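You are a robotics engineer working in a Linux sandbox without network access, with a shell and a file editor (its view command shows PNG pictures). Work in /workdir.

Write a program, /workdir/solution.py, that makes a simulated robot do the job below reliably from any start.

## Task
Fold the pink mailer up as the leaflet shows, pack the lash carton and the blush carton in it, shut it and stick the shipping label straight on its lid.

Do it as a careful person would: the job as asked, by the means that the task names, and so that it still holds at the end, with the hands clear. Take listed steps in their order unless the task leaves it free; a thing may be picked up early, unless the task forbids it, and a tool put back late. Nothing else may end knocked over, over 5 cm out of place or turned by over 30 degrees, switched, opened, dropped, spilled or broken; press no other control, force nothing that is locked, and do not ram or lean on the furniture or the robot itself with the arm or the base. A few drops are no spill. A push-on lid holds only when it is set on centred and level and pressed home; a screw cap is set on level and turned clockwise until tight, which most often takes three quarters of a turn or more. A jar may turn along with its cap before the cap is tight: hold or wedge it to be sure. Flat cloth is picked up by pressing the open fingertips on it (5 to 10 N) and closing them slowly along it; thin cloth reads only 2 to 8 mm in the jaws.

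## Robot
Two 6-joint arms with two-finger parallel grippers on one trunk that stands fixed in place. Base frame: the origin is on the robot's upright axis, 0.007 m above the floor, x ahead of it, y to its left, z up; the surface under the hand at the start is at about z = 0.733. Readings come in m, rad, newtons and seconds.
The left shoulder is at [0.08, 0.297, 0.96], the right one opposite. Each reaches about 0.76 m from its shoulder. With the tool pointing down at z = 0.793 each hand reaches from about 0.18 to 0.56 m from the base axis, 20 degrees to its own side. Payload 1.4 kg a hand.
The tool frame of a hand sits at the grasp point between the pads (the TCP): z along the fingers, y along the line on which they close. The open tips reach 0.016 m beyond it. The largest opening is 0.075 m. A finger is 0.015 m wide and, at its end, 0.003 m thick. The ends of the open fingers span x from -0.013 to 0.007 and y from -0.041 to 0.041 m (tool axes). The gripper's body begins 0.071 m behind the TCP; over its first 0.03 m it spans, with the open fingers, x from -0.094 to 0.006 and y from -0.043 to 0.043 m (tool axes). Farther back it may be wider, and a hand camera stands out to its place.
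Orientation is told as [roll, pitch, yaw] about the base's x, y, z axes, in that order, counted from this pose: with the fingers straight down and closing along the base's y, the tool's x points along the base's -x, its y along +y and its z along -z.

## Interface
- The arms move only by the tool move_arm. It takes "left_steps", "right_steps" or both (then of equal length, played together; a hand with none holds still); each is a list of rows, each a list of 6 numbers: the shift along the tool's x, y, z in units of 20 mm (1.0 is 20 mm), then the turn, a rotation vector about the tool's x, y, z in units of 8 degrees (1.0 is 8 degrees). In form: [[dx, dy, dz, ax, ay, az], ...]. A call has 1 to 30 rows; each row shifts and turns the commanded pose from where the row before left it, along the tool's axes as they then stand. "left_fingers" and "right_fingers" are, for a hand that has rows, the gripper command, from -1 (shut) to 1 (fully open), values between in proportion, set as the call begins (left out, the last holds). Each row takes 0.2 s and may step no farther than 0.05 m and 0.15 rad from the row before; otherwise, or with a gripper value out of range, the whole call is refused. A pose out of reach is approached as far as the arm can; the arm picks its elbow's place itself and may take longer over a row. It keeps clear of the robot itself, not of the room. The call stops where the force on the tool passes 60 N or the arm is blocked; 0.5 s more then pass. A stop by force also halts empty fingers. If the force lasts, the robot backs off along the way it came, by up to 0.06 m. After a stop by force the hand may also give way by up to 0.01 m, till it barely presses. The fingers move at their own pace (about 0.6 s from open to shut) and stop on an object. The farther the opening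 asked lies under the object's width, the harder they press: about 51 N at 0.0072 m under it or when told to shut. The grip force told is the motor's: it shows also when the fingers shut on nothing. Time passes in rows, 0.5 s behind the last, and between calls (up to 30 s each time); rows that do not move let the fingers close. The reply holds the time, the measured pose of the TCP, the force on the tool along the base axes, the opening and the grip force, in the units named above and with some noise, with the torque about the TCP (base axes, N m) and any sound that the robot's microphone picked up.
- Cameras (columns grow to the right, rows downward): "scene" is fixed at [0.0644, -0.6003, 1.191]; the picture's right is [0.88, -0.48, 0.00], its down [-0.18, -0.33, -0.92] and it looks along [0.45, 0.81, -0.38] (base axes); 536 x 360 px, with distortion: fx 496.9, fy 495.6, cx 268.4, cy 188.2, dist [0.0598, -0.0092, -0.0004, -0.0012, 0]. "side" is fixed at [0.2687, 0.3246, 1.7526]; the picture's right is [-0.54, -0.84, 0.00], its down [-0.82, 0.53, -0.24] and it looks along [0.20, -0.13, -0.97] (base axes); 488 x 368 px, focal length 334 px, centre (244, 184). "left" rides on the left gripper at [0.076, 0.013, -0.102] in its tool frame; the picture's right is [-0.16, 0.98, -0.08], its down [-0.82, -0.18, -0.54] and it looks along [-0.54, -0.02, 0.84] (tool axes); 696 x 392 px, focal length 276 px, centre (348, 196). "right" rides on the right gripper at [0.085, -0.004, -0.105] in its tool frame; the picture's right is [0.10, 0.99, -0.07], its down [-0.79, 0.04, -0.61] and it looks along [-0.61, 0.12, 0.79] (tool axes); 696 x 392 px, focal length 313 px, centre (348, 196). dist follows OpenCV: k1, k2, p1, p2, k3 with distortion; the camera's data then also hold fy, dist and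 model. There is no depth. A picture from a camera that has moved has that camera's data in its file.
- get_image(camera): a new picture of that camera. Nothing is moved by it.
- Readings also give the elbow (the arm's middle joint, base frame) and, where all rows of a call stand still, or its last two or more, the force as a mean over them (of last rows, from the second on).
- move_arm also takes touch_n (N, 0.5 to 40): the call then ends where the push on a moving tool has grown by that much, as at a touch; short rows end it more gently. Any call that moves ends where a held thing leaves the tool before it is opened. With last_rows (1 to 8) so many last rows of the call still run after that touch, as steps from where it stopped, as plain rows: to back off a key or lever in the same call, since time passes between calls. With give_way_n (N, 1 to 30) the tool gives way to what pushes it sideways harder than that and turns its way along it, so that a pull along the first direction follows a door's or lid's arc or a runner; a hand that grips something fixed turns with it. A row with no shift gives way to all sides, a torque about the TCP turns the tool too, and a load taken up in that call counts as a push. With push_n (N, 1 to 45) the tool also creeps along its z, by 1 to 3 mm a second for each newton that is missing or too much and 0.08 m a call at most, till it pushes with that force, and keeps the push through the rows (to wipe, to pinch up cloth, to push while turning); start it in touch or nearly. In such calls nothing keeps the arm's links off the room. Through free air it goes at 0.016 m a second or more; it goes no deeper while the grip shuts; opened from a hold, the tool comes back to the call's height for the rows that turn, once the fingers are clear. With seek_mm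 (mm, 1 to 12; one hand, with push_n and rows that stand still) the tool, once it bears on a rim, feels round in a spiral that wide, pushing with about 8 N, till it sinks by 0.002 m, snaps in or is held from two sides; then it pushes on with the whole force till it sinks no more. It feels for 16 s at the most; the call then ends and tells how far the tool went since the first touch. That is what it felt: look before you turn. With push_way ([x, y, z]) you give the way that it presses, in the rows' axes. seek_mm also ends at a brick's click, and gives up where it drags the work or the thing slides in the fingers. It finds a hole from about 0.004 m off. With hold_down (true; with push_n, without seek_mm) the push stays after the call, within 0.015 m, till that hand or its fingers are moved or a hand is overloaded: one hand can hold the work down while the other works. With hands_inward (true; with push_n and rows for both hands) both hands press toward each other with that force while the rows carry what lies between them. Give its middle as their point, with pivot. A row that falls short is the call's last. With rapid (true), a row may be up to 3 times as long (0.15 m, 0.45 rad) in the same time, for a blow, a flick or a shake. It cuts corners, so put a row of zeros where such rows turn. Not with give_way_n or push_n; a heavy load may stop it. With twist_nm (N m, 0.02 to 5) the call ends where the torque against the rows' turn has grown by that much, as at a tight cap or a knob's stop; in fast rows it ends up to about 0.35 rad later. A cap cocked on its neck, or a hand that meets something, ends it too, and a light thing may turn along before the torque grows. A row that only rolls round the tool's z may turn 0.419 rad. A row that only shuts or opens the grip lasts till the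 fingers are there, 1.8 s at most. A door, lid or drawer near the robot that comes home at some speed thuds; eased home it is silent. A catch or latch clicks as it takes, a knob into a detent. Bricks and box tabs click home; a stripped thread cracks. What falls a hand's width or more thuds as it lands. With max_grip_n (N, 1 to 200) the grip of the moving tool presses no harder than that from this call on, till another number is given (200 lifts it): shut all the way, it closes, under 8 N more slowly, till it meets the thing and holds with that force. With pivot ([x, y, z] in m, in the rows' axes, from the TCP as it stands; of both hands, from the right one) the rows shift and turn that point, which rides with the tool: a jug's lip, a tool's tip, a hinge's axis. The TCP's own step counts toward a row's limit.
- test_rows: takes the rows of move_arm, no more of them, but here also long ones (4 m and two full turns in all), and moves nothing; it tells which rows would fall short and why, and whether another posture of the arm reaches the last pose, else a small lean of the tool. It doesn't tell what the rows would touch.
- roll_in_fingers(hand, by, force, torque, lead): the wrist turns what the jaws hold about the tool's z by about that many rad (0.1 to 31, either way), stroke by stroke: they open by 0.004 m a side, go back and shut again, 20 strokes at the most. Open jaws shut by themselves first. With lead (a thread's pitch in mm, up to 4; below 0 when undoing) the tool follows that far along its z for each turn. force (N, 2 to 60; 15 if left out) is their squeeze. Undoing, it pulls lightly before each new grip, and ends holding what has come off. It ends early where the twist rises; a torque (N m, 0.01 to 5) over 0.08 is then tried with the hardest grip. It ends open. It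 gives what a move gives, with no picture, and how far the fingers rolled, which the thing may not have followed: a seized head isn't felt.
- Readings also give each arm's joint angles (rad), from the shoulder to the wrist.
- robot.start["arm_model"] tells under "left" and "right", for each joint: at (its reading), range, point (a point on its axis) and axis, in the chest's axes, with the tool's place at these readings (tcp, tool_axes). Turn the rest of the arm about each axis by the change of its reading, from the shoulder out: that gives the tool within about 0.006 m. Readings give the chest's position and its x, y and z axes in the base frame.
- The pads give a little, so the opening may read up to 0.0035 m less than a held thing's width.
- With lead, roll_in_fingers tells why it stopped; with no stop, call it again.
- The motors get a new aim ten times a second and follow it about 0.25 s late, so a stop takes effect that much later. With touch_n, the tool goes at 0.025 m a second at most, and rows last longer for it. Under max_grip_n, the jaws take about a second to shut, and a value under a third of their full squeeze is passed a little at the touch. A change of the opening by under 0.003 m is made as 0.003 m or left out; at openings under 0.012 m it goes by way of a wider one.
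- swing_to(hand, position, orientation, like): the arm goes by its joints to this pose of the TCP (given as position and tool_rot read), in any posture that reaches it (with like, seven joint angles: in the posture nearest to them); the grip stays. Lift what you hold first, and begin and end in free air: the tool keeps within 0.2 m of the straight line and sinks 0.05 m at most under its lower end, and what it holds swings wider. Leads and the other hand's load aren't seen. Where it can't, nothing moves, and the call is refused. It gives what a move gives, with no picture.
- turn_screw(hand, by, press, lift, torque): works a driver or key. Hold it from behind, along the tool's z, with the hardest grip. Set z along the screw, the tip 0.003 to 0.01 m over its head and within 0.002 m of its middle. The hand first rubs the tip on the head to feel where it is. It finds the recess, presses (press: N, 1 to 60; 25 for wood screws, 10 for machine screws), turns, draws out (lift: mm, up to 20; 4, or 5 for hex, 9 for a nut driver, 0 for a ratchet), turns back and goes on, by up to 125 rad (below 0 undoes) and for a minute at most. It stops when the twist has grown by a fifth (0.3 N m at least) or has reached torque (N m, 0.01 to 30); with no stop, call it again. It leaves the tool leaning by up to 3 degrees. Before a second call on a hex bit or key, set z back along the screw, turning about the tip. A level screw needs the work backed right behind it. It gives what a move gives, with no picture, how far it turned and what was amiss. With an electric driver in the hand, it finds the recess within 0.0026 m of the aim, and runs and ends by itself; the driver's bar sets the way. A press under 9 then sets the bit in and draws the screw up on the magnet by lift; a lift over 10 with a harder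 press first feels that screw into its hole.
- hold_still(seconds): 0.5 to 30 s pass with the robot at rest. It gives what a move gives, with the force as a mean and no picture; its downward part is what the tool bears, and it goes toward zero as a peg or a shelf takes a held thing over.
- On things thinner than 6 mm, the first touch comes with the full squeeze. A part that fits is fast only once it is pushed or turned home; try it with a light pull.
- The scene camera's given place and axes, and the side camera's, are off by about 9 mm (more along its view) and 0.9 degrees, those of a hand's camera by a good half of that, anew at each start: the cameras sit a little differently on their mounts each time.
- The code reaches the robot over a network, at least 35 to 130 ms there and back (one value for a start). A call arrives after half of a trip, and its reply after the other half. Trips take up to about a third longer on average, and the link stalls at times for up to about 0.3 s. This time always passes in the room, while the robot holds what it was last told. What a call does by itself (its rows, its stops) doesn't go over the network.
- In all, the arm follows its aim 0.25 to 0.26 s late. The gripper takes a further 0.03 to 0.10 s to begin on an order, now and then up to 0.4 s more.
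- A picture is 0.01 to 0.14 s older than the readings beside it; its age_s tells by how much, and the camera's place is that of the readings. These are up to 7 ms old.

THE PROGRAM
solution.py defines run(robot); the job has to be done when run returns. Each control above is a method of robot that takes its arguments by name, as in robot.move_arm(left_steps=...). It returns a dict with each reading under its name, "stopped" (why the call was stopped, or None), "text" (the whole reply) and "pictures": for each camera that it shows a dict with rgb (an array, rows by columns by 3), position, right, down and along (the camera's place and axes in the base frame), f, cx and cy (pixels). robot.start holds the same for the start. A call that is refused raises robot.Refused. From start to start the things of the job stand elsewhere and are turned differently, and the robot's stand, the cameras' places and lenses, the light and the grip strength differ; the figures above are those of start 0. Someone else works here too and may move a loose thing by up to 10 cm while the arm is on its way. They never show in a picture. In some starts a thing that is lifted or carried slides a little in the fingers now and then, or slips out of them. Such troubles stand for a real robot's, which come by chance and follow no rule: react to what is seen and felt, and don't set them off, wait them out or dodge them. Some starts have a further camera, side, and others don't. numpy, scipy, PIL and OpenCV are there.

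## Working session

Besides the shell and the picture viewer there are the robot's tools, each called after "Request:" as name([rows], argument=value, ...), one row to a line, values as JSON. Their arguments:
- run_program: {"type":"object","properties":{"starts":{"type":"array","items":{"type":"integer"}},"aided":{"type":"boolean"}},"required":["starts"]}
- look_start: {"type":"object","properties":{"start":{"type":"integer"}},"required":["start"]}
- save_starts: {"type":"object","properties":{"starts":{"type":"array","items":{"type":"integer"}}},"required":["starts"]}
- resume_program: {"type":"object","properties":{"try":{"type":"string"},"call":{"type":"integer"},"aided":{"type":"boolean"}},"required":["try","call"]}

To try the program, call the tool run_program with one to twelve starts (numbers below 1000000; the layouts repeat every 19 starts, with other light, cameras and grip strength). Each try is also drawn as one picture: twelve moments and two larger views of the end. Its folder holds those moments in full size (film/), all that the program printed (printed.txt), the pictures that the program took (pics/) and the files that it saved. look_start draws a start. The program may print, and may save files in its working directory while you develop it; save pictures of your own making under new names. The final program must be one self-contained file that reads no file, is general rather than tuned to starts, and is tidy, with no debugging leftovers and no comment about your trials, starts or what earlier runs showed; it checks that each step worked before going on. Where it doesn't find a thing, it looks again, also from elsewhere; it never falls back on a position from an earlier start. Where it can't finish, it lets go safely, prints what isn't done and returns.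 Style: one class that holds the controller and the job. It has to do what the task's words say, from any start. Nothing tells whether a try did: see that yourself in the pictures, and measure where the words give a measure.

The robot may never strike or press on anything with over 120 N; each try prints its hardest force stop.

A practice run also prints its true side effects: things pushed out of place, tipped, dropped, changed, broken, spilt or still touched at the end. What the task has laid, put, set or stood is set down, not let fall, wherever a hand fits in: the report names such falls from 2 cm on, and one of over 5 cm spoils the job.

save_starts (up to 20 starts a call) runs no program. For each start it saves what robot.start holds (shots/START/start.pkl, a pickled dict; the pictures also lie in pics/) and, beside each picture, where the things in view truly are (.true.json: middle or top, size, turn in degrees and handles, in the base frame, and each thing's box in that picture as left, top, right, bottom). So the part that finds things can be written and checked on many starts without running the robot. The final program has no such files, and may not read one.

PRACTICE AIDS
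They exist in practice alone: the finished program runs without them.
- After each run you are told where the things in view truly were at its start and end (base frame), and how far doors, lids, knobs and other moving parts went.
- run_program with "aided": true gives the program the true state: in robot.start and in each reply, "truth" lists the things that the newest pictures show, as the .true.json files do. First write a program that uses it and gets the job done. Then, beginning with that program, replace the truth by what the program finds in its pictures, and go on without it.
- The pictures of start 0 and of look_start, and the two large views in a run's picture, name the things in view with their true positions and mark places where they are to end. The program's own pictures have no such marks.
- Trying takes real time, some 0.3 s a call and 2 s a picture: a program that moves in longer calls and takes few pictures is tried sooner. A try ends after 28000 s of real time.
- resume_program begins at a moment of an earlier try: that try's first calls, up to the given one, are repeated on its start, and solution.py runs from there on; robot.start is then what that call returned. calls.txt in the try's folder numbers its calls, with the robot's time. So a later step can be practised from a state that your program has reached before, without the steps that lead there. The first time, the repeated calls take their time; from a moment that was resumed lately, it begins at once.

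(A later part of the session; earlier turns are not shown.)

```bash
cd /workdir && cat src/f_lid.py src/g_label.py; cat x.sh y.sh z.sh; cat dev/e30.py
```

```text
    # ---------------------------------------------------------------- the lid

    def aside(self, hand):
        """A path point beside the tray from which the hand can go in clear of the open lid."""
        return self.near(hand, (-180, -50, 120), slant(40, 0), (-1, -0.4, 0))

    def over_tray(self, hand):
        """A path point from which the hand can come down on the open lid."""
        return self.near(hand, (-170, 10, 220), slant(35, 10), (-1, 0, 0))

    def turn_wing(self, hand):
        """Pinches a wing, pulls the lid upright by it and bends it so that it stays half way in."""
        def point(lid, angle, back=0, pull=0):
            along = turn(1, (11 - angle / 10) * DEG) @ slant(90, -35)
            return self.near(hand, (-108, 184, CARD / 2) - back * along, along, push=(0, -pull, 0), on=self.panel("left wing", lid=lid, wing=angle))

        lid, wing = self.angles["lid"], self.angles[hand + " wing"]
        self.move(fingers={hand: 44}, speed=200, **{hand: [self.aside(hand), point(lid, wing, 75), point(lid, wing)]}); status(self, "astride", hand); snap(self, "t")
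        self.grip_card(hand, "lid's wing")
        if lid < -6:
            self.move(**{hand: [point(lid / 2, wing, 0, 2)] + [point(14, 20, 0, 3)] * 2}); status(self, "upright", hand)
        self.move(**{hand: [point(0, angle) for angle in (35, 60, 85, 102)]}); status(self, "turned", hand); snap(self, "t f")
        self.move(fingers={hand: 44}, **{hand: [point(0, 80), point(0, 60), point(0, 50, 70)]}); status(self, "off", hand)
        self.angles["lid"] = 0

    def fold_wing(self, hand):
        """Pushes a wing on round with one finger and squeezes it on the lid, so that it springs back to square."""
        def point(angle, push=0, gap=3, radius=39, width=66):
            frame = self.panel("left wing", lid=self.angles["lid"] + 2.5 * push * np.cos(angle * DEG), wing=angle)
            place = carry(frame, (-87.2 - radius, 172 + angle / 17, -gap))
            return self.near(hand, place, slant(42, 0), (1, 0, 0), push * frame[:3, 2], (0, width / 2, 0))

        half_round = self.near(hand, (-190, 20, 130), slant(45, 0))
        self.move(fingers={hand: 66}, speed=200, **{hand: [half_round, point(20, 0, 16, 80), point(40, 0, 8, 28)]}); status(self, "at", hand); snap(self, "t")
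        self.move(speed=100, **{hand: [point(54, 0.5, 3, 29), point(70, 3, 3, 32), point(90, 3.3, 3, 34)]}); status(self, 90, hand); snap(self, "t")
        self.move(speed=100, **{hand: [point(115, 3.3, 3, 35), point(135, 3.3, 3, 37)]}); status(self, 135, hand); snap(self, "t f")
        self.move(fingers={hand: 0}, squeeze=200, **{hand: [point(a, 0, 2, 38, w) for a, w in [(135, 50), (145, 26)] + [(170, 10)] * 3]}); status(self, 170, hand); snap(self, "t")
        self.move(fingers={hand: 66}, **{hand: [point(170, 0, 2, 38, 10), point(150, 0, 2, 34, 36), point(120, 0, 2, 34), point(80, 0, 40, 34), half_round, self.aside(hand)]}); status(self, "off", hand)

    def fold_tuck(self, hand):
        def point(angle, lid, back=0):
            along = slant(90, -65)
            return self.near(hand, (-55, 258, CARD / 2) - back * along, along, (-1, 0, 0), on=self.panel("tuck", lid=lid, tuck=angle))
        lid = self.angles["lid"]
        self.move(fingers={hand: 36}, speed=200, **{hand: [self.over_tray(hand), self.near(hand, (-115, carry(self.panel("lid"), (0, 270, 0))[1], 215), slant(30, 0), (-1, 0, 0)), point(0, lid)]}); status(self, "at", hand)
        self.grip_card(hand, "tuck flap")
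        self.move(**{hand: [point(a, -5) for a in (20, 45, 70, 92)]}); status(self, 90, hand)
        self.move(**{hand: [point(70, -3), point(45, 0)]}); status(self, 45, hand)
        self.move(fingers={hand: 36}, **{hand: [point(45, 0, back) for back in (0, 0, 50)]}); status(self, "off", hand)

    def on_lid(self, hand, lid, up=0, press=0):
        """The path point at which jaws that are 40 mm open ride astride the lid's front edge."""
        place = carry(self.panel("lid", lid=lid), (O('lx',-66), 229 - (O('fw',34) - 7) / np.sin(lid * DEG), 0)) + [0, -2 - O('fw',34) / 2, up]
        return self.near(hand, place, slant(O('ll',52), 0), (-1, 0, 0), (0, -O('fy',0.4) * press * np.cos(lid * DEG), -press))

    def lower_lid(self):
        """Pushes the lid down with its tuck flap outside, so that it stays half shut."""
        def point(lid, up=0, press=0):
            place = carry(self.panel("tuck", lid=lid), (-10, 250, 0)) + [0, 20, up]
            return self.near("left", place, slant(35, 0), (-1, 0, 0), (0, 0, -press))

        lid = self.angles["lid"]
        self.move(fingers={"left": 40}, speed=200, left=[self.over_tray("left"), point(lid, 45)]); status(self, "over", "left")
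        self.move(speed=100, left=[point(lid, 3)] + [point(angle, 0, 1.8) for angle in np.linspace(lid + 12, 80, 5)]); status(self, 80, "left")
        self.move(left=[point(50), point(45, 40)]); status(self, "off", "left")

    def tuck_in(self):
        """Bends the tuck flap in by its edge with the back of a left finger, which then serves as a shoehorn.

        The right hand backs the mailer first and then pushes the lid down.
        """
        def horn(y, z, pitch, push=(0, 0, 0)):
            return self.near("left", (O('hx',20), y, z), slant(pitch, 90) + [O('hl',0.6), 0, 0], (-1, 0, 0), push, (0, -30, 0))

        def behind(x=-12, y=64.5, z=33, push=0):
            return self.near("right", (x, y, z), slant(58, 0), push=(0, -push, 0), at=(-25, y, 55))

        def bend(*steps):
            paths = {"left": [], "right": []}
            for lid, tuck, pitch, force in steps:
                edge = carry(self.panel("tuck", lid=lid, tuck=tuck), (0, 286, 0))
                push = force * unit([0, 56.5, 57] - edge)
                paths["left"].append(horn(edge[1] - 5.5, edge[2] - O('eo',18), pitch, push))
                paths["right"].append(behind(push=0.9 * push[1]))
            self.move(speed=60, **paths); status(self, f"bend {steps[-1][1:]}", "left", "right"); snap(self, "L", 1.5)

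        lid, tuck, fork = self.angles["lid"], self.angles["tuck"], partial(self.on_lid, "right")
        _, y, z = carry(self.panel("tuck"), (0, 286, 0))
        self.move(fingers={"left": 60, "right": 46}, speed=200, left=[horn(y - 24, z + 25, 0)] * 2 + [horn(y - 22, z - O('eo',18), -8)],
                  right=[behind(-130, 74, 120), behind(-30, 74, 50), behind()])
        self.settle(*SIDE); status(self, "behind", *SIDE)
        bend((lid, tuck, -8, 0), (lid, tuck + 12, -8, 1.2), (lid / 2 + 21, 78, -6, 2.2))
        bend((41, 92, -3, 3), (40, 104, 0, 3.8), (41, 114, 2, 5), (43, 114, 4, 5))
        bend((50, 114, 10, 5), (58, 114, 18, 4.5))
        self.move(left=[horn(O('hy',-49), O('hz',46), O('hp',27))] * 2, right=[behind()]); status(self, "hooked", *SIDE); snap(self, "L", 1.5)
        self.move(fingers={"right": O('fw',34)}, speed=200, right=[behind(-30, 80, 50), behind(-70, 70, 130), fork(50, 45)])
        self.settle("right", within=2); status(self, "above", *SIDE)
        self.move(speed=60, right=[fork(54, 3), fork(60, 0, 3)])
        for press in (6, 10, 14):
            self.move(speed=60, right=[fork(70, 0, press)] * 2)
            if self.place_of("right")[2] < carry(invert(self.box), fork(O('lin',63), 6)[0][:3, 3])[2]:
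                break
        status(self, f"in{'abcd'[press // 4 - 1]}", *SIDE); snap(self, "L f", 1.2)
        self.move(speed=60, left=[horn(-55, 66, O('hp',27)), horn(-66, 105, O('hp',27))], right=[fork(72, 0, press)]); status(self, "out", *SIDE)
        self.move(speed=100, left=[self.shifted("left", (-60, -20, 20))], right=[fork(85, 0, 6)])
        self.move(fingers={"right": 50}, right=[fork(85), fork(85), fork(85, 40)]); status(self, "shut", *SIDE)

    def press_lid(self):
        """Presses the lid home and holds it there until its crease has set."""
        point = partial(self.on_top, "right", -30, -22)
        self.move(fingers={"right": 0}, speed=100, right=[point(45), point(0), point(0, 14)])
        self.wait(7); status(self, "held", "right")
        height = self.place_of("right")[2]
        self.move(right=[point(0), point(70)]); status(self, "off", "right")
        require(abs(height - LID_TOP) < 10, "the lid did not go down")

    # ---------------------------------------------------------------- the label

    def on_label(self, frame, dip, rake, back=0, up=0):
        """The path point at which the right hand has the label's near end between its jaws."""
        tilt = turn(0, -dip * DEG)
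        return spot(frame, (0, -29.5 - back, up), aimed(tilt @ slant(90, 90 + rake), tilt @ slant(90, rake)))

    def on_top(self, hand, x, y, up, press=0):
        """The path point at which shut fingertips press on the shut lid."""
        return self.near(hand, (x, y, LID_TOP + up), slant(25, 0), (-1, 0, 0), (0, 0, -press))

    def take_label(self):
        """Pinches the label's free end and peels it off the feeder; gives its frame on the lid and the grasp's rake."""
        self.find_label()

        def merit(option):
            lid, dip, rake = option
            points = [self.on_label(self.label, dip, rake, 28), self.on_label(lid, 18, rake, 22, 4)]
            return min(self.ease("right", *points), 12) - (dip + abs(rake)) / 6

        lid, dip, rake = max(((self.box @ level_pose(0, 0, LID_TOP, yaw), dip, rake) for yaw in (0, np.pi)
                              for dip in (25, 35, 45, 55) for rake in range(-60, 61, 15)), key=merit)
        point = lambda *args: self.on_label(self.label, dip, rake, *args)
        self.move(fingers={"right": 26}, speed=200, right=[point(20, 75), point(30, 40), point(28)])
        self.settle("right"); status(self, f"before {dip} {rake} {merit((lid, dip, rake)):.0f}", "right")
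        self.move(speed=60, right=[point()])
        self.settle("right", within=2)
        self.grip("right"); status(self, "grip", "right")
        self.way_back["right"] = [point(10, 70), point()]
        self.move(speed=60, right=[point(10, 70)])
        return lid, rake

    def lay_label(self, lid, rake):
        """Lines the held label up over the lid by the left camera, lays it on and presses it down."""
        point = lambda *args: self.on_label(lid, 18, rake, *args)
        self.move(speed=120, right=[point(0, 70), point(-2, 40)])
        self.move(fingers={"left": 75}, speed=200, left=[self.near("left", (x, 20, 165), slant(8, 0), (-1, 0, 0)) for x in (-200, -28)])
        self.settle("right"); status(self, "above", "right")
        usual = self.tip("right") @ invert(self.on_label(BASE, -6, rake)[0])
        held = self.trace_label([self.look("left")], usual)
        require(held is not None, "the label was not seen in the jaws")
        slip = invert(held) @ usual; dprint('slip', slip[:2, 3], yaw_of(slip) / DEG); cartons(self)
        if np.linalg.norm(carry(slip, LABEL) - LABEL, axis=1).max() > 5:
            lid = lid @ slip
            self.move(right=[point(-2, 40)])
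            self.settle("right")
        self.way_back.clear()
        self.move(fingers={"left": 0}, speed=50, right=[point(-2, 26), point(1, 14), point(3, 4)], left=[self.goal["left"]]); status(self, "down", "right")
        self.move(speed=100, left=[self.on_top("left", 0, 15 * np.sign(lid[0, 1]), *step) for step in ((15,), (0,), (0, 8), (0, 8))]); status(self, "press", "left", "right")
        self.move(fingers={"right": 14}, speed=40, right=[point(3, 8)] * 3 + [point(24, 9)]); status(self, "out", "right")
        self.move(right=[(pose((0, -aside, 0)) @ point(24, up)[0], SLACK) for aside, up in ((40, 30), (110, 80), (230, 90))]); status(self, "away", "right")
        self.move(speed=100, left=[self.on_top("left", 0, 15 * np.sign(lid[0, 1]), up) for up in (0, 12)] + [
            self.on_top("left", x, y, *step) for x, y in ((0, -10), (-14, -30), (20, -30), (20, 30), (-14, 30))
            for step in ((12,), (0,), (0, 6), (0, 6), (0,), (12,))]); status(self, "dabbed", "left")
#!/bin/bash
# x.sh run from to : log lines between two call numbers
awk -v a=$2 -v b=$3 '/^\[/{n=substr($1,2)+0} n>=a&&n<=b' /workdir/runs/$1/out.txt | grep -vE "\] seen|\[.stops so far: .*. *\]$" | sed -E "s/ F\[[^]]*\]//g; s/^\[([0-9]+) [0-9.]+\]/\1/; s/ (${H:-lbe|lfe|llw|l})=-?[0-9]+//g; s/\[ /[/g" | tr -s ' ' | cut -c1-${W:-150}
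#!/bin/bash
sed -E "s/ F\[[^]]*\]//g; s/^\[([0-9]+) ([0-9.]+)\]/\1${T:+ \\2}/; s/ (${H:-lbe|lfe|rbe|rfe|liw|low|lwt|riw|row|rwt|bw|fw})=-?[0-9]+//g; s/\[ /[/g; s/-0([] ])/0\1/g" | tr -s ' ' | cut -c1-${W:-150}
#!/bin/bash
H='lbe|lfe|rbe|rfe|liw|low|lwt|riw|row|rwt|bw|fw|llw|rlw' W=${W:-230} /workdir/y.sh | sed -E 's/ w[0-9.]+//g'
CORNER={1:(257,559,4),2:(385,634,-12),3:(213,540,9),6:(375,487,-11),8:(197,513,14),12:(463,549,-15),17:(404,635,-11),18:(397,494,-10)}
def fake(j):
    rng=np.random.default_rng(int(j.robot.opt.get('seed',0))); nz=O('noise',0)
    def fc(self,n):
        F=true_pose(self,n+' carton'); F[2,3]=self.table; self.look_from(left=self.pointing('left',F[:3,3],95)); self.cartons[n]=F,np.array(self.robot.T[n+' carton']['size'][:2])*1e3; return self.cartons[n]
    def mc(self,view,n):
        F=true_pose(self,n+' carton'); F[2,3]=self.table+CARD; return F if self.in_tray(F) else None
    def fm(self,views,names,widely=False):
        self.look('scene'); self.box=gauge(self)@true_box(self.robot.T)@level_pose(*rng.normal(0,1.7*nz,2),0,rng.normal(0,1.3*nz)*DEG); self.box[2,3]=self.table; A=true_angles(self.robot.T)
        if max(abs(A[k]-self.angles[k]) for k in self.loose_creases() if k not in names or k=='tuck')>40: names=self.loose_creases()
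        self.angles.update({k:A[k]+rng.normal(0,3*nz) for k in names})
        for h in SIDE:
            if h+' inner' in names: self.angles[h+' top']=self.angles[h+' inner']=(A[h+' top']+A[h+' inner'])/2
        return 0.
    M=MailerJob; M.find_carton=fc; M.carton_in_tray=mc; M.fit_mailer=fm; M.evidence=lambda s,v:v; M.find_label=lambda s:s.look_from(right=s.pointing('right',s.label[:3,3],80))
    j.colours={}
    if j.corner is None:
        j.label=true_pose(j,'shipping label'); j.middle=np.clip(j.box[1,3],-100,100); x,y,a=CORNER.get(int(j.robot.opt.get('n',9)),(200,680,0)); j.corner=level_pose(x,y,j.table,a*DEG)
        for n in CARTONS: F=true_pose(j,n+' carton'); F[2,3]=j.table; j.cartons[n]=F,np.array(j.robot.T[n+' carton']['size'][:2])*1e3
        j.plan_places()
TAGS='cal placed walls rside lside packed wing1 tuck shut label'.split()
def experiment(j,tag):
    if j.robot.rep: fake(j); tag=tag or 'cal'
    todo=list(zip(TAGS,j.stages().items()))[:9 if j.robot.rep else 10]
    for t,(name,f) in todo[TAGS.index(tag)+1 if tag else 0:][:int(j.robot.opt.get('k',K))]:
        if not j.attempt(name,f): return dprint('FAILED',t)
        if 'pink mailer' in j.robot.T: gauge(j)
        keep(j,t)
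    dprint('DONE',t)
LOWB=[]
```

```bash
cd /workdir && cat src/b_core.py src/d_plan.py
```

```text
class MailerJob:
    """The controller of both arms and the job that they do."""

    def __init__(self, robot):
        self.robot = robot
        self.reading = robot.start
        self.aim = {hand: self.read_tool(hand) for hand in SIDE}
        self.errors = {hand: np.zeros(12) for hand in SIDE}
        self.trim = {hand: np.zeros(6) for hand in SIDE}
        self.goal = {hand: (self.aim[hand] @ pose(TIP), SLACK) for hand in SIDE}
        self.load = {hand: SLACK for hand in SIDE}
        pictures = robot.start["pictures"]
        self.mount = {hand: invert(self.aim[hand]) @ camera_pose(pictures[hand]) for hand in SIDE}
        self.fixed_eye = {name: camera_pose(pictures[name]) for name in pictures if name not in SIDE}
        self.table = 740.0
        self.middle = 0.0
        self.box = self.held = pose((400, 0, self.table))
        self.label = self.corner = None
        self.cartons, self.places, self.way_back = {}, {}, {}
        self.rolled, self.adrift = set(), set()
        self.angles = dict.fromkeys(PANELS, 0.0)
        self.heard = []
        self.colours, self.unhidden = {}, {}

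    # ---------------------------------------------------------------- readings

    def read_tool(self, hand):
        rot = Rotation.from_euler("xyz", self.reading[hand + "_tool_rot"]).as_matrix() @ DOWN
        return pose(1000 * np.asarray(self.reading[hand + "_position"]), rot)

    def read_joints(self, hand):
        return arm_joints(hand, self.read_tool(hand))[0]

    def tool(self, hand):
        joints = self.read_joints(hand)
        if self.goal[hand][1].any():
            joints -= GIVE * (arm_joints(hand, self.aim[hand])[0] - self.trim[hand] - joints)
        return true_tool(hand, joints, self.errors[hand])

    def tip(self, hand):
        """The pose of the point midway between the fingertips."""
        return self.tool(hand) @ pose(TIP)

    def opening(self, hand):
        return 1000 * self.reading[hand + "_gripper_width"]

    def force(self, hand):
        return np.asarray(self.reading[hand + "_wrist_force"], float)

    def look(self, camera):
        view = dict(self.robot.get_image(camera=camera)["pictures"][camera], name=camera)
        if camera in SIDE:
            view.update(joints=self.read_joints(camera), eye=self.tool(camera) @ self.mount[camera])
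        else:
            view.update(eye=self.fixed_eye[camera])
        return view

    # ---------------------------------------------------------------- motion

    def motor_joints(self, hand, tip):
        """The joint readings at which the fingertips truly have this pose."""
        wanted = tip @ pose(-TIP)
        target = arm_joints(hand, wanted)[0]
        joints = target
        for _ in range(2):
            joints = joints + target - arm_joints(hand, true_tool(hand, joints, self.errors[hand]))[0]
        return joints

    def command(self, hand, tip, push):
        """The tool pose to ask for, so that the soft arm has its fingertips at tip while they push with push."""
        possible = within_reach(hand, tip, self.read_joints(hand))
        gap = invert(tip) @ possible
        if np.linalg.norm(gap[:3, 3]) > 10 or np.linalg.norm(to_rotvec(gap[:3, :3])) > 0.5:
            raise RuntimeError(f"the {hand} hand can't reach {tip[:3, 3].round()}")
        bent(self, hand, gap)
        joints = self.motor_joints(hand, possible)
        frames = arm_frames(hand, joints)
        strain = joint_torques(frames, tip[:3, 3], *push) * (1 + GIVE) / STIFFNESS
        lead = np.linalg.norm((arm_frames(hand, joints + strain)[6] - frames[6])[:3, 3])
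        joints += self.trim[hand] + strain * MOST_LEAD / max(lead, MOST_LEAD)
        frames = arm_frames(hand, np.clip(joints, LOW + 0.04, HIGH - 0.04))
        return pose((max(0, -body_gap(frames)), 0, 0)) @ frames[6]

    def braced(self, hand, tip, push):
        """The path point at which a hand that holds the mailer down meets the other hand's sideways push."""
        here, force = self.goal[hand][0], -0.8 * push[0] * [1, 1, 0]
        twist = np.cross((tip - here)[:3, 3], force) * [0, 0, self.opening(hand) > 1]
        return here, self.load[hand] + [force, twist]

    def move(self, fingers=None, speed=150, squeeze=None, **paths):
        """Takes the hands together through lists of (fingertip pose, push), at most at speed in mm/s.

        A hand that has no list and holds the mailer down pushes back against the other.
        """
        self.load.update({hand: path[-1][1] for hand, path in paths.items()})
        for hand in set(SIDE) - set(paths):
            if self.load[hand][0, 2] < 0.1 - HOLD and self.goal[hand][0][2, 3] < self.table + 60:
                paths[hand] = [self.braced(hand, *point) for point in paths[OTHER[hand]]]
        stops = {hand: [] for hand in paths}
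        for index in range(max(map(len, paths.values()))):
            goals = {hand: path[min(index, len(path) - 1)] for hand, path in paths.items()}
            count = 1
            for hand, (tip, push) in goals.items():
                step = invert(self.goal[hand][0]) @ tip
                count = max(count, np.linalg.norm(step[:3, 3]) / (0.2 * speed),
                            np.linalg.norm(to_rotvec(step[:3, :3])) / 0.125,
                            np.linalg.norm(push[0] - self.goal[hand][1][0]) / 6)
            count = int(np.ceil(count))
            for hand, (tip, push) in goals.items():
                start, load = self.goal[hand]
                stops[hand] += [self.command(hand, on_the_way(hand, start, tip, i / count), load + (push - load) * i / count)
                                for i in range(1, count + 1)]
                self.goal[hand] = (tip, push)
        options = {hand + "_fingers": width / 37.5 - 1 for hand, width in (fingers or {}).items()}
        self.send(stops, options if squeeze is None else dict(options, max_grip_n=squeeze))

    def send(self, stops, options):
        """Turns commanded tool poses into rows and plays them; a call that ends as the jaws' load gives way goes on."""
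        rows, served = {hand: [] for hand in stops}, []
        for index, aims in enumerate(zip(*stops.values())):
            steps = [invert(self.aim[hand]) @ aim for hand, aim in zip(stops, aims)]
            count = int(max(max(np.linalg.norm(s[:3, 3]) / 48, np.linalg.norm(to_rotvec(s[:3, :3])) / 0.147)
                            for s in steps)) + 1
            served += [index] * count
            for hand, aim, step in zip(stops, aims, steps):
                spin = to_rotvec(step[:3, :3]) / count
                rows[hand] += [np.r_[from_rotvec(-i * spin) @ step[:3, 3] / count / 20, spin / (8 * DEG)].tolist()
                               for i in range(count)]
                self.aim[hand] = aim
        for first in range(0, len(served), 30):
            self.note(self.robot.move_arm(**{h + "_steps": r[first:first + 30] for h, r in rows.items()}, **options))
            slip = re.search(r"row (\d+).*left the tool", self.reading["stopped"] or "")
            if slip:
                index = served[first + int(slip[1]) - 1]
                return self.send({hand: aims[index:] for hand, aims in stops.items()}, options)
            self.check_call()

    def wait(self, seconds):
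        self.note(self.robot.hold_still(seconds=seconds))
        self.check_call()

    def check_call(self):
        """Raises an error if the last call was stopped or fell short; the hands' goals are then where they are."""
        hands = [hand for hand in SIDE if self.reading["stopped"] or hand + " hand out of reach" in self.reading["text"]]
        for hand in hands:
            self.aim[hand], self.adrift = self.read_tool(hand), set(SIDE)
            self.goal[hand], self.trim[hand], self.load[hand] = (self.tip(hand), SLACK), np.zeros(6), SLACK
        require(not hands, self.reading["stopped"] or "a place was out of reach")

    def travel(self, width, points):
        """Takes empty hands to path points in free air, where they drop their corrections and get back in step."""
        self.trim.update({hand: np.zeros(6) for hand in points})
        self.move(fingers=dict.fromkeys(points, width), speed=220, **{hand: [point] for hand, point in points.items()})
        for hand in self.adrift & set(points):
            self.anchor(hand)

    def anchor(self, hand):
        """In free air, brings the arm's own command back in step with the aim; a stop leaves them apart."""
        place, rot = self.aim[hand][:3, 3] / 1000, Rotation.from_matrix(self.aim[hand][:3, :3] @ DOWN).as_euler("xyz")
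        with suppress(self.robot.Refused):
            self.note(self.robot.swing_to(hand=hand, position=place.tolist(), orientation=rot.tolist(),
                                          like=list(self.reading[hand + "_joint angles"])))
            self.adrift.remove(hand)

    def note(self, reply):
        """Takes in a call's reply; a stop has set both arms' commands to where they stood."""
        self.reading = reply
        self.heard += [line for line in reply["text"].splitlines() if "click" in line or "thud" in line]
        if reply["stopped"]:
            self.aim, self.adrift = {hand: self.read_tool(hand) for hand in SIDE}, set(SIDE)

    def clicked(self):
        return any("click" in sound for sound in self.heard)

    def settle(self, *hands, within=1.0):
        """In free air, corrects the commands for what friction and weight keep the hands from their goals."""
        for _ in range(3):
            off = [h for h in hands if np.linalg.norm(self.tip(h)[:3, 3] - self.goal[h][0][:3, 3]) > within]
            if not off:
                break
            for hand in off:
                miss = self.motor_joints(hand, self.goal[hand][0]) - self.read_joints(hand)
                self.trim[hand] = np.clip(self.trim[hand] + 0.8 * miss, -0.04, 0.04)
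            self.move(**{hand: [self.goal[hand]] for hand in off})


    # ---------------------------------------------------------------- making room

    def feeder_gap(self, balls):
        """How far the nearest of the balls is from the feeder and its label."""
        return np.inf if self.label is None else block_gap(balls, self.label @ pose((0, 28, -37)), (61, 71, 38))

    def ease(self, hand, *points):
        """How far, roughly in mm, path points stay from the arm's limits, its body and the feeder; 25 is ample."""
        least = 25
        for tip, _ in points:
            joints, room = arm_joints(hand, tip @ pose(-TIP))
            frames = arm_frames(hand, joints)
            least = min(least, 100 * room - 7, body_gap(frames), self.feeder_gap(arm_balls(frames)))
        return least

    def plan_places(self):
        """Chooses the mailer's pose for each stage: as far right as the feeder lets it and the right hand be."""
        def first_clear(x, heading, least, most, points, margin):
            for y in np.arange(least, most + 1, 10):
                frame = level_pose(x, y, self.table, (heading - 90) * DEG)
                if self.feeder_gap(np.c_[carry(frame, points), np.zeros(len(points))]) > margin:
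                    break
            return frame

        depth = np.clip(carry(self.box, OUTLINE)[:, 0].max() - 295, 345, 400)
        self.places = {"flat": first_clear(depth, 10, max(0, self.middle), 160, OUTLINE, 35),
                       "right": first_clear(420, 0, 50, 220, RIGHT_SWEEP, 26),
                       "left": first_clear(415, 2, 30, 110, [(206, -60, 0), (190, 60, 0)], 42)}
        self.places["lid"] = pose((30, 0, 0)) @ self.places["left"]
        for x in (425, 440, 455):
            self.places["walls"] = first_clear(x, 2, 90, 150, OUTLINE, 50)
            if self.table_margin(carry(self.places["walls"], (-160, -82, 0))) > 25:
                break

    def room_for(self, name, frame, size):
        """How far a carton at a frame is from all that the blank will sweep, the other carton and the table's edge."""
        points = carry(frame, [(x, y, 0) * np.r_[size, 0] for x in (-0.5, 0, 0.5) for y in (-0.5, 0.5)])
        other, other_size = self.cartons["blush" if name == "lash" else "lash"]
        hubs = np.array([carry(place, HUB) for place in (self.box, *self.places.values())])
        return min(np.linalg.norm(points[:, None] - hubs, axis=2).min() - 260, self.table_margin(points) - 10,
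                   block_gap(np.c_[points, np.zeros(6)], other, np.r_[other_size / 2, 20]) - 35)

    def on_table(self, hand, place, push=(0, 0, 0)):
        """The path point for fingers that stand on the table, leaning as far as the arm's reach asks."""
        x, y = place[0] - 60, place[1] - 300 * SIDE[hand]
        return spot(BASE, place, hand_rot(-4 * SIDE[hand], np.clip((450 - np.hypot(x, y)) / 4.5, -25, 0), np.arctan2(y, x) / DEG / 2), push)

    def in_nook(self, hand, nook, facing, poses):
        """The path on which a fingertip goes down by a nook of the blank, bears into it and takes it through poses."""
        seat, out = np.array([*nook[:2], 0]), slant(90, nook[2])
        inward = unit(unit([*facing[:2], 0] - seat) - 0.5 * out)

        def point(frame, off=0, z=0, press=0, squeeze=0, lead=0):
            push = lead + frame[:3, :3] @ (squeeze * inward - [0, 0, press])
            return self.on_table(hand, carry(frame, seat + off * out + [0, 0, z]), push)

        path = [point(poses[0], 9, z) for z in (70, 10)] + [point(poses[0], 9, 0, 1), point(poses[0], 7, 0, 4), point(poses[0], 0, 0, 4, 1)]
        path += [point(b, 0, 0, 4, 1, 4 * unit(carry(b, seat) - carry(a, seat))) for a, b in zip(poses, poses[1:])]
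        return path + [point(poses[-1], 10, 0, 1, -1), point(poses[-1], 22, 15), point(poses[-1], 22, 70)]

    def plan_stroke(self, target):
        """The nooks and the poses of the first of the strokes that most surely slide the blank to a pose."""
        @cache
        def footing(hand, x, y):
            places = [(x, y, self.table + z) for z in (0, 70)]
            return min(self.ease(hand, *(self.on_table(hand, place) for place in places)), self.table_margin(places) - 10)

        @cache
        def stroke(start, end):
            shares = np.linspace(0, (1.5, 1.5, 1), 7).clip(0, 1)
            poses = [level_pose(x, y, self.table, yaw) @ pose(-HUB) for x, y, yaw in start + shares * np.subtract(end, start)]
            room = FREE_DEPTH - max(carry(invert(self.corner) @ frame, OUTLINE)[:, 0].max() for frame in poses[2::2])
            options = []
            for pair in NOOKS:
                nooks = sorted(pair, key=lambda nook: -poses[3][1, :2] @ nook[:2])
                seats = np.array([carry(frame, np.multiply(nooks, (1.04, 1.04, 0)))[:, :2] for frame in poses])
                abreast = min(unit(left - right)[1] for left, right in seats[::6])
                ease = -200 if abreast < 0.5 else min(footing(hand, *seat) for both in seats.round(-1) for hand, seat in zip(SIDE, both))
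                options.append((30 - 20 * abreast + (15 - min(15, ease, room)) ** 2 / 10, nooks))
            return *min(options), poses

        @cache
        def best(state, left):
            if state == final or not left:
                return 0 if state == final else np.inf, None
            ahead = [other for other in states if other != state and 0 <= np.sign(swing) * (other[2] - state[2]) < 76 * DEG]
            return min((stroke(state, other)[0] + best(other, left - 1)[0], other) for other in ahead)

        swing, (x, y, _) = wrap(yaw_of(target) - yaw_of(self.box)), carry(target, HUB)
        yaws = yaw_of(self.box) + np.linspace(0, swing, int(abs(swing) / (14 * DEG)) + 2)
        now, final = (*carry(self.box, HUB)[:2], yaws[0]), (x, y, yaws[-1])
        states = [(x + farther, y, yaw) for farther in (-30, 0, 30, 60, 90) for yaw in yaws]
        return stroke(now, best(now, 6)[1])[1:]

    def slide_blank(self, target):
        """Takes the flat blank between two fingertips and slides it toward a pose, as far as one stroke goes."""
        (left, right), poses = self.plan_stroke(target)
        paths = {"left": self.in_nook("left", left, right, poses), "right": self.in_nook("right", right, left, poses)}
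        self.box = poses[-1]
        self.move(fingers={hand: 0 for hand in SIDE}, speed=200, **{hand: path[:2] for hand, path in paths.items()})
        self.settle(*SIDE, within=2); status(self, "over", *SIDE)
        self.move(speed=100, **{hand: path[2:-3] for hand, path in paths.items()}); status(self, f"slid to {yaw_of(self.box) / DEG + 90:.0f}", *SIDE)
        for _ in range(2):
            lags = {hand: (self.goal[hand][0] - self.tip(hand))[:3, 3] * [1, 1, 0] for hand in SIDE}
            if max(map(np.linalg.norm, lags.values())) > 10:
                self.move(**{hand: [(self.goal[hand][0], self.goal[hand][1] + [np.clip(0.18 * lag, -6, 6), (0, 0, 0)])]
                             for hand, lag in lags.items()}); status(self, "slid on", *SIDE)
        self.move(**{hand: path[-3:] for hand, path in paths.items()})

    def bring_blank(self):
        """Slides the flat blank until it lies with its lid away from the robot and its left back ear in reach."""
        target = self.places["flat"]
        for stroke in range(10):
            off = (self.box - target)[:2, 3]
            if (abs(wrap(yaw_of(target) - yaw_of(self.box))) < (6 + stroke) * DEG and -25 < off[1] < 60 and off[0] > -15
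                    and carry(self.box, (-147, 88, 0))[0] < 480 + 2 * stroke):
                return
            self.slide_blank(target)
            self.locate(SIDE)
        raise RuntimeError("the flat mailer could not be slid into place")
```

```bash
cd /workdir && for r in 308 321 310; do echo "#### $r"; grep -E "== state|Trouble" runs/119_start$r/out.txt | cut -c1-110 | tail -9; done
```

```text
#### 308
== state 32 cal
== state 94 placed
== state 155 walls
== state 241 rside
== state 319 lside
== state 403 packed
== state 436 wing1
== state 473 tuck
#### 321
== state 32 cal
== state 79 placed
== state 140 walls
== state 224 rside
== state 300 lside
== state 383 packed
== state 416 wing1
== state 462 tuck
== state 494 shut
#### 310
== state 32 cal
== state 135 placed
== state 192 walls
== state 273 rside
== state 352 lside
== state 424 packed
== state 457 wing1
== state 494 tuck
== state 525 shut
```

```bash
cd /workdir && awk -v a=466 -v b=520 '/^\[/{n=substr($1,2)+0} n>=a&&n<=b' runs/119_start308/out.txt | grep -v "stops so far" | ./z.sh | head -50
```

```text
473 seen 6% box[0 -1 0] 0 tf=44
== state 473 tuck
474 over l[0 0 -2] box[0 -1 0] 0 tf=44
475 80 l[1 -2 2] box[-1 -18 0] 1 l=86 tf=42
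476 off l[2 -2 -5] box[2 -17 0] 2 l=45 tf=42
481 seen 5% box[0 -1 0] 0 l=45 tf=42
483 behind l[0 0 1] r[0 0 0] box[0 -1 0] 1 l=45 tf=42
484 bend (78, -6, 2.2) l[-1 -3 2] r[0 2 0] box[0 2 0] 0 l=44 tf=77
485 bend (114, 4, 5) l[0 20 6] r[1 -2 0] box[0 -4 1] 0 tilt1 l=34 tf=132
486 bend (114, 18, 4.5) l[3 24 15] r[2 -5 -1] box[2 -6 1] -1 l=44 tf=135
487 hooked l[2 1 3] r[1 1 -2] box[1 0 0] -1 l=47 tf=107
491 above l[2 3 4] r[0 0 -1] box[7 5 0] -7 l=45 tf=99
494 inb l[0 0 1] r[1 0 0] box[8 2 1] -5 l=76 tf=114
495 out l[-4 -6 -7] r[12 -17 -18] box[-20 -9 57] -10 tilt35 l=89 tf=96
497 shut l[2 1 1] r[-1 1 0] box[-30 -2 0] -15 l=50 tf=72
499 held r[1 1 6] box[-60 12 0] -14 l=68 tf=72
500 off r[1 0 0] box[-66 12 0] -14 l=50 tf=72
505 seen 5% box[2 -1 0] 0 l=50 tf=72
TROUBLE shut:1932 the lid is not home
518 seen 4% lw+12 rw+25 box[3 0 0] 0 l=50 tf=72
```

```bash
cd /workdir && awk -v a=455 -v b=530 '/^\[/{n=substr($1,2)+0} n>=a&&n<=b' runs/119_start321/out.txt | grep -v "stops so far" | ./z.sh | head -40
```

```text
462 seen 5% box[-1 0 0] 0 l=-4 tf=44
== state 462 tuck
463 over l[-2 0 0] box[-1 0 0] 1 l=-4 tf=44 BENT{'l': 3}
464 80 l[-2 -1 3] box[-1 -15 0] 2 l=86 tf=42
465 off l[-1 -3 -6] box[0 -18 0] 3 l=45 tf=42
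470 seen 5% box[1 0 0] -1 l=45 tf=42
474 behind l[0 1 1] r[0 0 0] box[1 0 0] -1 l=45 tf=42
475 bend (78, -6, 2.2) l[0 -2 1] r[0 2 0] box[1 0 0] -1 l=42 tf=84
476 bend (114, 4, 5) l[-1 26 10] r[-2 -2 0] box[0 -6 2] -1 tilt2 l=30 tf=137
477 bend (114, 18, 4.5) l[1 27 15] r[-1 -6 -1] box[0 -7 0] -2 l=38 tf=139
478 hooked l[1 1 2] r[-1 2 -2] box[0 0 0] -2 l=42 tf=108
481 above l[2 1 2] r[-1 0 0] box[5 4 0] -6 l=42 tf=99
483 ina l[1 0 2] r[7 -5 -7] box[9 5 0] -9 l=79 tf=115
484 out l[0 1 -3] r[7 -5 -7] box[7 4 0] -10 l=81 tf=97
486 shut l[3 2 1] r[-1 -1 0] box[7 5 0] -9 l=78 tf=100
488 held r[0 2 4] box[10 3 0] -9 l=91 tf=88
489 off r[0 1 -2] box[9 3 0] -9 l=80 tf=98
494 seen 4% l+6 box[1 0 0] -1 l=80 tf=98
== state 494 shut
 lash [29. 0. 11.] -178 0 blush [-50. -3. 11.] -179 0 shipping [318. 158. 74.] -18 0
on lid False
500 before 25 0 8 r[0 0 -1] l=80 tf=98
503 grip r[0 1 5] l=80 tf=98
509 above r[0 0 -1] l=80 tf=98
slip [-6.2 1.4] -0.03480373429966987
 lash [29. 0. 11.] -178 0 blush [-50. -3. 11.] -179 0 shipping [3. -2. 88.] 0 25
514 down r[-1 2 7] l=86 tf=93
515 press l[-1 -2 5] r[-1 1 3] l=90 tf=89
516 out r[-2 2 2] l=91 tf=88
517 away r[-3 2 -4] l=91 tf=88
519 dabbed l[0 -3 -4] l=83 tf=96
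 lash [24. -5. 11.] -176 0 blush [-50. -4. 11.] -177 0 shipping [-9. -8. 71.] 3 6
on lid False
TROUBLE stick_label:1937 the label does not lie straight on the lid
```

```bash
cd /workdir && for r in 304 306 308 309 310 312 313 315 318 321; do echo "# $r"; grep -E "^\[[0-9]+ [0-9.]+\] (bend \((78|114)|hooked|above l|in[a-d] |out l|held r|off r.*tf=[6-9])" runs/119_start$r/out.txt | head -9 | ./z.sh | sed -E 's/^[0-9]+ //; s/bend \([^)]*\)/b/' | tr '\n' ';' | sed 's/box//g' | cut -c1-520; echo; done
```

```text
# 304
b l[-2 -2 0] r[0 0 -3] [-1 0 1] 0 l=42 tf=81;b l[-1 21 6] r[1 -1 -3] [-1 -2 1] 0 tilt1 l=32 tf=132;b l[1 26 14] r[2 -3 -3] [0 -3 1] -1 l=44 tf=135;hooked l[1 0 1] r[0 -1 -5] [0 0 0] -1 l=47 tf=108;above l[0 0 1] r[0 0 -1] [0 1 0] -2 l=46 tf=106;ina l[0 0 0] r[-1 5 6] [0 1 0] -2 l=70 tf=114;out l[-2 -2 -5] r[-1 1 3] [-2 -4 0] 0 l=74 tf=101;held r[-1 0 6] [-2 -4 0] 0 l=91 tf=88;off r[0 0 -3] [-2 -4 0] 0 l=91 tf=88;

# 306
b l[1 -2 3] r[0 1 -1] [1 0 0] 0 l=42 tf=79;b l[1 22 7] r[1 -3 -1] [-1 -3 0] -2 l=32 tf=133;b l[3 26 16] r[2 -4 -1] [-1 -4 0] -2 l=42 tf=135;hooked l[1 0 2] r[1 -1 -2] [0 0 0] -2 l=46 tf=107;above l[1 1 2] r[1 0 0] [1 0 0] -3 l=45 tf=104;ina l[0 1 1] r[-1 9 11] [1 1 0] -4 l=65 tf=112;out l[-1 0 -3] r[5 -4 -4] [1 -3 0] -2 l=79 tf=98;held r[0 1 6] [1 -4 0] -2 l=91 tf=88;off r[0 -1 0] [1 -4 0] -2 l=91 tf=88;

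# 308
b l[-1 -3 2] r[0 2 0] [0 2 0] 0 l=44 tf=77;b l[0 20 6] r[1 -2 0] [0 -4 1] 0 tilt1 l=34 tf=132;b l[3 24 15] r[2 -5 -1] [2 -6 1] -1 l=44 tf=135;hooked l[2 1 3] r[1 1 -2] [1 0 0] -1 l=47 tf=107;above l[2 3 4] r[0 0 -1] [7 5 0] -7 l=45 tf=99;inb l[0 0 1] r[1 0 0] [8 2 1] -5 l=76 tf=114;out l[-4 -6 -7] r[12 -17 -18] [-20 -9 57] -10 tilt35 l=89 tf=96;held r[1 1 6] [-60 12 0] -14 l=68 tf=72;off r[1 0 0] [-66 12 0] -14 l=50 tf=72;

# 309
b l[0 -3 2] r[0 0 -1] [-2 1 0] 0 tilt1 l=41 tf=80;b l[0 21 3] r[1 1 -1] [-2 0 0] 0 l=32 tf=131;b l[2 26 14] r[1 -1 -1] [-2 -1 0] -1 l=43 tf=133;hooked l[3 0 0] r[1 -1 -4] [-2 0 0] -1 l=47 tf=109;above l[3 0 0] r[1 0 -1] [-2 1 0] -1 l=46 tf=108;ina l[2 0 -1] r[1 6 4] [-2 2 0] -2 l=70 tf=115;out l[0 0 -4] r[8 -5 -7] [-3 -3 0] -1 l=81 tf=97;held r[1 2 5] [-7 2 0] 1 l=92 tf=88;off r[0 1 -3] [-7 2 0] 1 l=91 tf=88;

# 310
b l[0 -3 3] r[1 1 -2] [3 1 0] -1 l=43 tf=80;b l[0 20 8] r[2 -1 -1] [3 -2 0] -1 l=33 tf=132;b l[2 27 15] r[2 -2 -1] [3 -3 0] -1 l=42 tf=136;hooked l[2 0 -1] r[0 0 -2] [3 0 0] -1 l=46 tf=109;above l[2 1 -1] r[0 -1 -2] [4 1 0] -2 l=45 tf=107;ina l[1 0 -1] r[0 7 5] [4 2 0] -3 l=70 tf=114;out l[-1 0 -5] r[10 -10 -13] [3 0 0] -3 l=86 tf=93;held r[2 3 8] [3 0 0] -3 l=91 tf=88;off r[2 -1 -3] [3 0 0] -3 l=91 tf=88;

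# 312
b l[0 -3 3] r[0 1 -3] [3 -2 1] -1 tilt1 l=42 tf=82;b l[-1 -2 0] r[1 3 -3] [2 -3 2] -2 tilt2 l=43 tf=116;b l[-2 3 3] r[1 3 -3] [2 -2 2] -2 tilt2 l=57 tf=116;hooked l[1 -1 2] r[0 3 -3] [2 0 0] -2 l=58 tf=112;above l[1 0 2] r[-1 -1 -1] [3 2 0] -2 l=57 tf=110;ina l[0 -1 1] r[-1 10 7] [2 2 0] -2 l=69 tf=113;out l[-1 0 -3] r[6 -4 -11] [1 -1 0] -2 l=86 tf=93;held r[-1 1 9] [1 -1 0] -2 l=92 tf=88;off r[0 0 -2] [1 -1 0] -2 l=91 tf=88;

# 313
b l[1 -2 3] r[0 2 -2] [-1 3 0] 0 l=43 tf=78;b l[0 22 6] r[1 0 -3] [-1 1 1] -1 l=33 tf=130;b l[2 28 16] r[1 -1 -3] [-1 0 0] -1 l=44 tf=132;hooked l[3 3 4] r[0 0 -4] [-1 2 0] -1 l=50 tf=109;above l[3 3 4] r[-1 1 0] [0 2 0] -2 l=49 tf=108;ina l[3 2 3] r[-1 5 6] [0 2 0] -2 l=69 tf=114;out l[1 1 -3] r[7 -7 -7] [-1 -4 0] -1 l=81 tf=97;held r[-1 -2 4] [-1 -4 0] -1 l=91 tf=88;off r[1 -2 -2] [-1 -4 0] -1 l=91 tf=88;

# 315
b l[1 0 3] r[1 -1 -2] [0 0 0] 0 l=41 tf=81;b l[0 22 5] r[2 -5 -2] [-1 -4 0] -2 l=31 tf=133;b l[1 24 15] r[2 -6 0] [-1 -5 0] -3 l=43 tf=133;hooked l[1 2 5] r[0 1 1] [0 2 0] -3 l=45 tf=103;above l[1 3 6] r[1 -2 0] [1 3 0] -3 l=44 tf=101;ina l[-1 2 5] r[-1 12 13] [1 4 0] -5 l=63 tf=108;out l[-1 0 -3] r[6 -6 -6] [0 -5 0] -3 l=79 tf=99;held r[4 0 3] [0 -6 0] -3 l=91 tf=88;off r[4 -1 -1] [0 -6 0] -3 l=91 tf=88;

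# 318
b l[-1 -6 2] r[2 1 -4] [-3 0 0] 0 l=39 tf=83;b l[-1 20 5] r[2 0 -3] [-3 -2 0] -1 l=29 tf=135;b l[0 25 14] r[2 -1 -4] [-3 -3 0] -1 l=40 tf=137;hooked l[-1 -3 -1] r[1 -2 -6] [-3 -2 0] -1 l=45 tf=112;above l[-1 -3 -1] r[0 -1 -1] [-3 -2 0] -1 l=45 tf=111;ina l[-1 -3 -1] r[-1 6 6] [-4 1 0] -2 l=69 tf=115;out l[-1 -2 -4] r[-2 0 3] [-8 -7 0] -1 l=73 tf=103;held r[1 2 7] [-7 -7 0] -1 l=91 tf=88;off r[1 0 0] [-7 -7 0] -1 l=91 tf=88;

# 321
b l[0 -2 1] r[0 2 0] [1 0 0] -1 l=42 tf=84;b l[-1 26 10] r[-2 -2 0] [0 -6 2] -1 tilt2 l=30 tf=137;b l[1 27 15] r[-1 -6 -1] [0 -7 0] -2 l=38 tf=139;hooked l[1 1 2] r[-1 2 -2] [0 0 0] -2 l=42 tf=108;above l[2 1 2] r[-1 0 0] [5 4 0] -6 l=42 tf=99;ina l[1 0 2] r[7 -5 -7] [9 5 0] -9 l=79 tf=115;out l[0 1 -3] r[7 -5 -7] [7 4 0] -10 l=81 tf=97;held r[0 2 4] [10 3 0] -9 l=91 tf=88;off r[0 1 -2] [9 3 0] -9 l=80 tf=98;
```

```bash
cd /workdir && for r in 304 312 321; do echo "# $r"; grep -E "^\[[0-9]+ [0-9.]+\] (behind|bend \((78|114)|hooked|above l)" runs/119_start$r/out.txt | head -6 | sed -E 's/ (lbe|lfe|rbe|rfe|liw|low|lwt|riw|row|rwt|bw|fw)=-?[0-9]+//g' | tr -s ' ' | cut -c1-190; done; ls -d runs/11[1-8]* | tr '\n' ' '; for d in runs/11[5-8]*; do echo $d $(grep -E "bend \(114, 4" $d/out.txt | head -1| ./z.sh); done
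```

```text
# 304
[544 766.0] behind l[ 0 -1 0] F[0 0 1] w59.8 r[-1 0 -1] F[-1 4 -1] w45.7 box[-1 0 0] 0 llw=94 l=45 rlw=93 tf=45
[545 767.6] bend (78, -6, 2.2) l[-2 -2 0] F[1 1 2] w59.6 r[ 0 0 -3] F[ 1 2 -1] w45.7 box[-1 0 1] 0 llw=94 l=42 rlw=93 tf=81
[546 769.4] bend (114, 4, 5) l[-1 21 6] F[ 1 -2 3] w59.6 r[ 1 -1 -3] F[ 3 -3 2] w45.7 box[-1 -2 1] -0 tilt1 llw=94 l=32 rlw=93 tf=132
[547 770.9] bend (114, 18, 4.5) l[ 1 26 14] F[-1 -1 3] w59.8 r[ 2 -3 -3] F[ 2 -4 2] w45.7 box[-0 -3 1] -1 llw=94 l=44 rlw=93 tf=135
[548 772.1] hooked l[1 0 1] F[-1 -0 1] w59.8 r[ 0 -1 -5] F[-0 3 -1] w45.7 box[-0 0 0] -1 llw=94 l=47 rlw=93 tf=108
[550 776.9] above l[0 0 1] F[-1 -0 2] w59.8 r[ 0 0 -1] F[-1 2 0] w33.7 box[-0 1 0] -2 llw=94 l=46 rlw=93 tf=106
# 312
[585 835.1] behind l[ 2 1 -1] F[0 1 0] w59.5 r[ 0 0 -1] F[-2 7 -2] w46.4 box[ 3 -2 0] -1 llw=96 l=43 rlw=98 tf=42
[586 837.0] bend (78, -6, 2.2) l[ 0 -3 3] F[ 0 -2 2] w59.3 r[ 0 1 -3] F[-0 3 0] w46.4 box[ 3 -2 1] -1 tilt1 llw=96 l=42 rlw=98 tf=82
[587 838.8] bend (114, 4, 5) l[-1 -2 0] F[-1 -5 5] w59.0 r[ 1 3 -3] F[ 2 6 -0] w46.5 box[ 2 -3 2] -2 tilt2 llw=96 l=43 rlw=98 tf=116
[588 840.2] bend (114, 18, 4.5) l[-2 3 3] F[-1 -5 1] w59.2 r[ 1 3 -3] F[0 7 1] w46.5 box[ 2 -2 2] -2 tilt2 llw=96 l=57 rlw=98 tf=116
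[589 841.5] hooked l[ 1 -1 2] F[ 1 -1 2] w59.5 r[ 0 3 -3] F[-0 3 0] w46.5 box[ 2 -0 0] -2 llw=96 l=58 rlw=98 tf=112
[591 846.4] above l[1 0 2] F[ 0 -0 1] w59.5 r[-1 -1 -1] F[-0 6 1] w34.5 box[3 2 0] -2 llw=96 l=57 rlw=98 tf=110
# 321
[474 721.5] behind l[0 1 1] F[-1 -1 1] w60.5 r[0 0 0] F[ 1 1 -0] w46.4 box[ 1 -0 0] -1 llw=94 l=45 rlw=96 tf=42
[475 723.1] bend (78, -6, 2.2) l[ 0 -2 1] F[ 1 -4 1] w60.2 r[0 2 0] F[0 3 0] w46.4 box[ 1 -0 0] -1 llw=94 l=42 rlw=96 tf=84
[476 725.0] bend (114, 4, 5) l[-1 26 10] F[2 0 4] w60.2 r[-2 -2 0] F[1 3 1] w46.4 box[-0 -6 2] -1 tilt2 llw=94 l=30 rlw=95 tf=137
[477 726.4] bend (114, 18, 4.5) l[ 1 27 15] F[-2 -2 2] w60.3 r[-1 -6 -1] F[ 1 -0 2] w46.4 box[-0 -7 0] -2 llw=94 l=38 rlw=95 tf=139
[478 727.7] hooked l[1 1 2] F[-1 -2 3] w60.4 r[-1 2 -2] F[-0 1 0] w46.4 box[ 0 -0 0] -2 llw=94 l=42 rlw=95 tf=108
[481 733.4] above l[2 1 2] F[-0 -0 1] w60.5 r[-1 0 0] F[ 0 3 -0] w34.4 box[5 4 0] -6 llw=94 l=42 rlw=95 tf=99
runs/111_start320 runs/112_start320 runs/113_start320 runs/114_start320 runs/115_start320 runs/116_start320 runs/117_start320 runs/118_start320 runs/115_start320
runs/116_start320 491 bend (114, 4, 5) l[0 -1 -2] r[1 1 -2] box[-1 -1 1] -1 tilt1 l=43 tf=116
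runs/117_start320 491 bend (114, 4, 5) l[-1 1 -1] r[0 2 -2] box[-1 2 0] -1 l=41 tf=116
runs/118_start320 491 bend (114, 4, 5) l[-4 2 0] r[1 3 -1] box[-3 2 1] -3 tilt1 l=40 tf=116
```

```bash
cd /workdir && cat s.sh m.sh; ./m.sh tuck n=9 nokeep=1 2>&1 | ./z.sh | tail -16
```

```text
#!/bin/bash
# s.sh common-opts : model sweep of the lid stage
cd /workdir; ./build.sh dev/e30.py
one(){ echo "$1: $(python3 rep.py tuck n=9 nokeep=1 fails=1 $1 $2 2>&1 | grep -E '\] (hooked|in.|out|held)|TROUBLE|GHOST' | sed -E 's/^\[[^]]*\] ([a-z]+).* l=(-?[0-9]+).*tf=([0-9]+)[^G]*/\1 \2,\3 /; s/held 92,87/OK/; s/^TROUBLE.*/BAD/' | cut -c1-26 | tr '\n' '|')"; }; export -f one
printf '%s\n' "muf=.35" "muf=.9 mut=.9" "mut=.2" "crease=1.4" "crease=1.4 muf=.9 mut=.7" "crease=1.2 muf=.9" "noise=1 err=3 seed=1 muf=.8" "noise=1 err=3 seed=2 muf=.8" "noise=1 err=3 seed=3 muf=.8" "noise=1.5 err=4 seed=4 muf=.8" "noise=1.5 err=4 seed=5 muf=.8" "noise=1.5 err=4 seed=6 muf=.8" | xargs -P2 -I{} bash -c "one '{}' '$*'" | sed 's/noise=.* seed/s/; s/ muf=.8//'
#!/bin/bash
cd /workdir; ./build.sh dev/e30.py && python3 rep.py "$@" | sed 's/[LR].tip>floor:[12].//; s/box. *-*0 -*0 -*0. -*0//' | cut -c1-400
3 off l[2 -1 -2] l=46 tf=46 | L.tip>lid:2 L.tip>tuck:1
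5 seen 0% l=46 tf=46 | 
8 behind l[0 0 1] r[0 0 0] l=45 tf=45 | 
9 bend (78, -6, 2.2) l[2 -4 2] r[0 1 -1] box[0 1 0] 0 l=44 tf=76 | R.tip>back:1 L.fing>tuck:3 R.fing>back:0
10 bend (114, 4, 5) l[2 7 2] r[0 1 -1] box[-1 1 0] -1 l=40 tf=118 | R.tip>back:5 R.fing>back:1 L.fing>tuck:6
11 bend (114, 18, 4.5) l[2 12 8] r[0 0 -1] box[-1 1 0] -1 l=52 tf=118 | R.tip>back:4 L.fing>tuck:5
12 hooked l[2 2 4] r[0 1 -1] box[0 2 0] -1 l=52 tf=106 | R.tip>back:4 L.fing>tuck:4 L.pad>front:1 L.fin>tuck:2
14 above l[3 4 3] r[0 0 -1] box[0 3 0] -1 l=51 tf=106 | L.pad>front:1 L.fin>tuck:2
16 ina l[3 3 3] r[2 1 -5] box[2 3 0] -2 l=77 tf=113 | L.pad>front:5 L.fin>tuck:4 R.pad>lid:6 L.fing>tuck:5 R.pad>tuck:1 R.tip>lid:5 L.tip>tuck:5
17 out l[0 1 -3] r[5 -10 -13] box[1 -7 0] -4 l=85 tf=94 | L.pad>front:5 R.tip>lid:5 L.tip>tuck:5
19 shut l[2 1 0] r[1 0 -2] box[1 -7 0] -4 l=91 tf=88 | R.tip>lid:2 R.tip>front:5
21 held r[1 -2 1] box[1 -7 0] -4 l=92 tf=87 | R.tip>lid:15
22 off r[0 0 -1] box[1 -7 0] -4 l=92 tf=87 | R.tip>lid:14
24 seen 0% l=92 tf=87 | 
DONE shut
took 5 s
```

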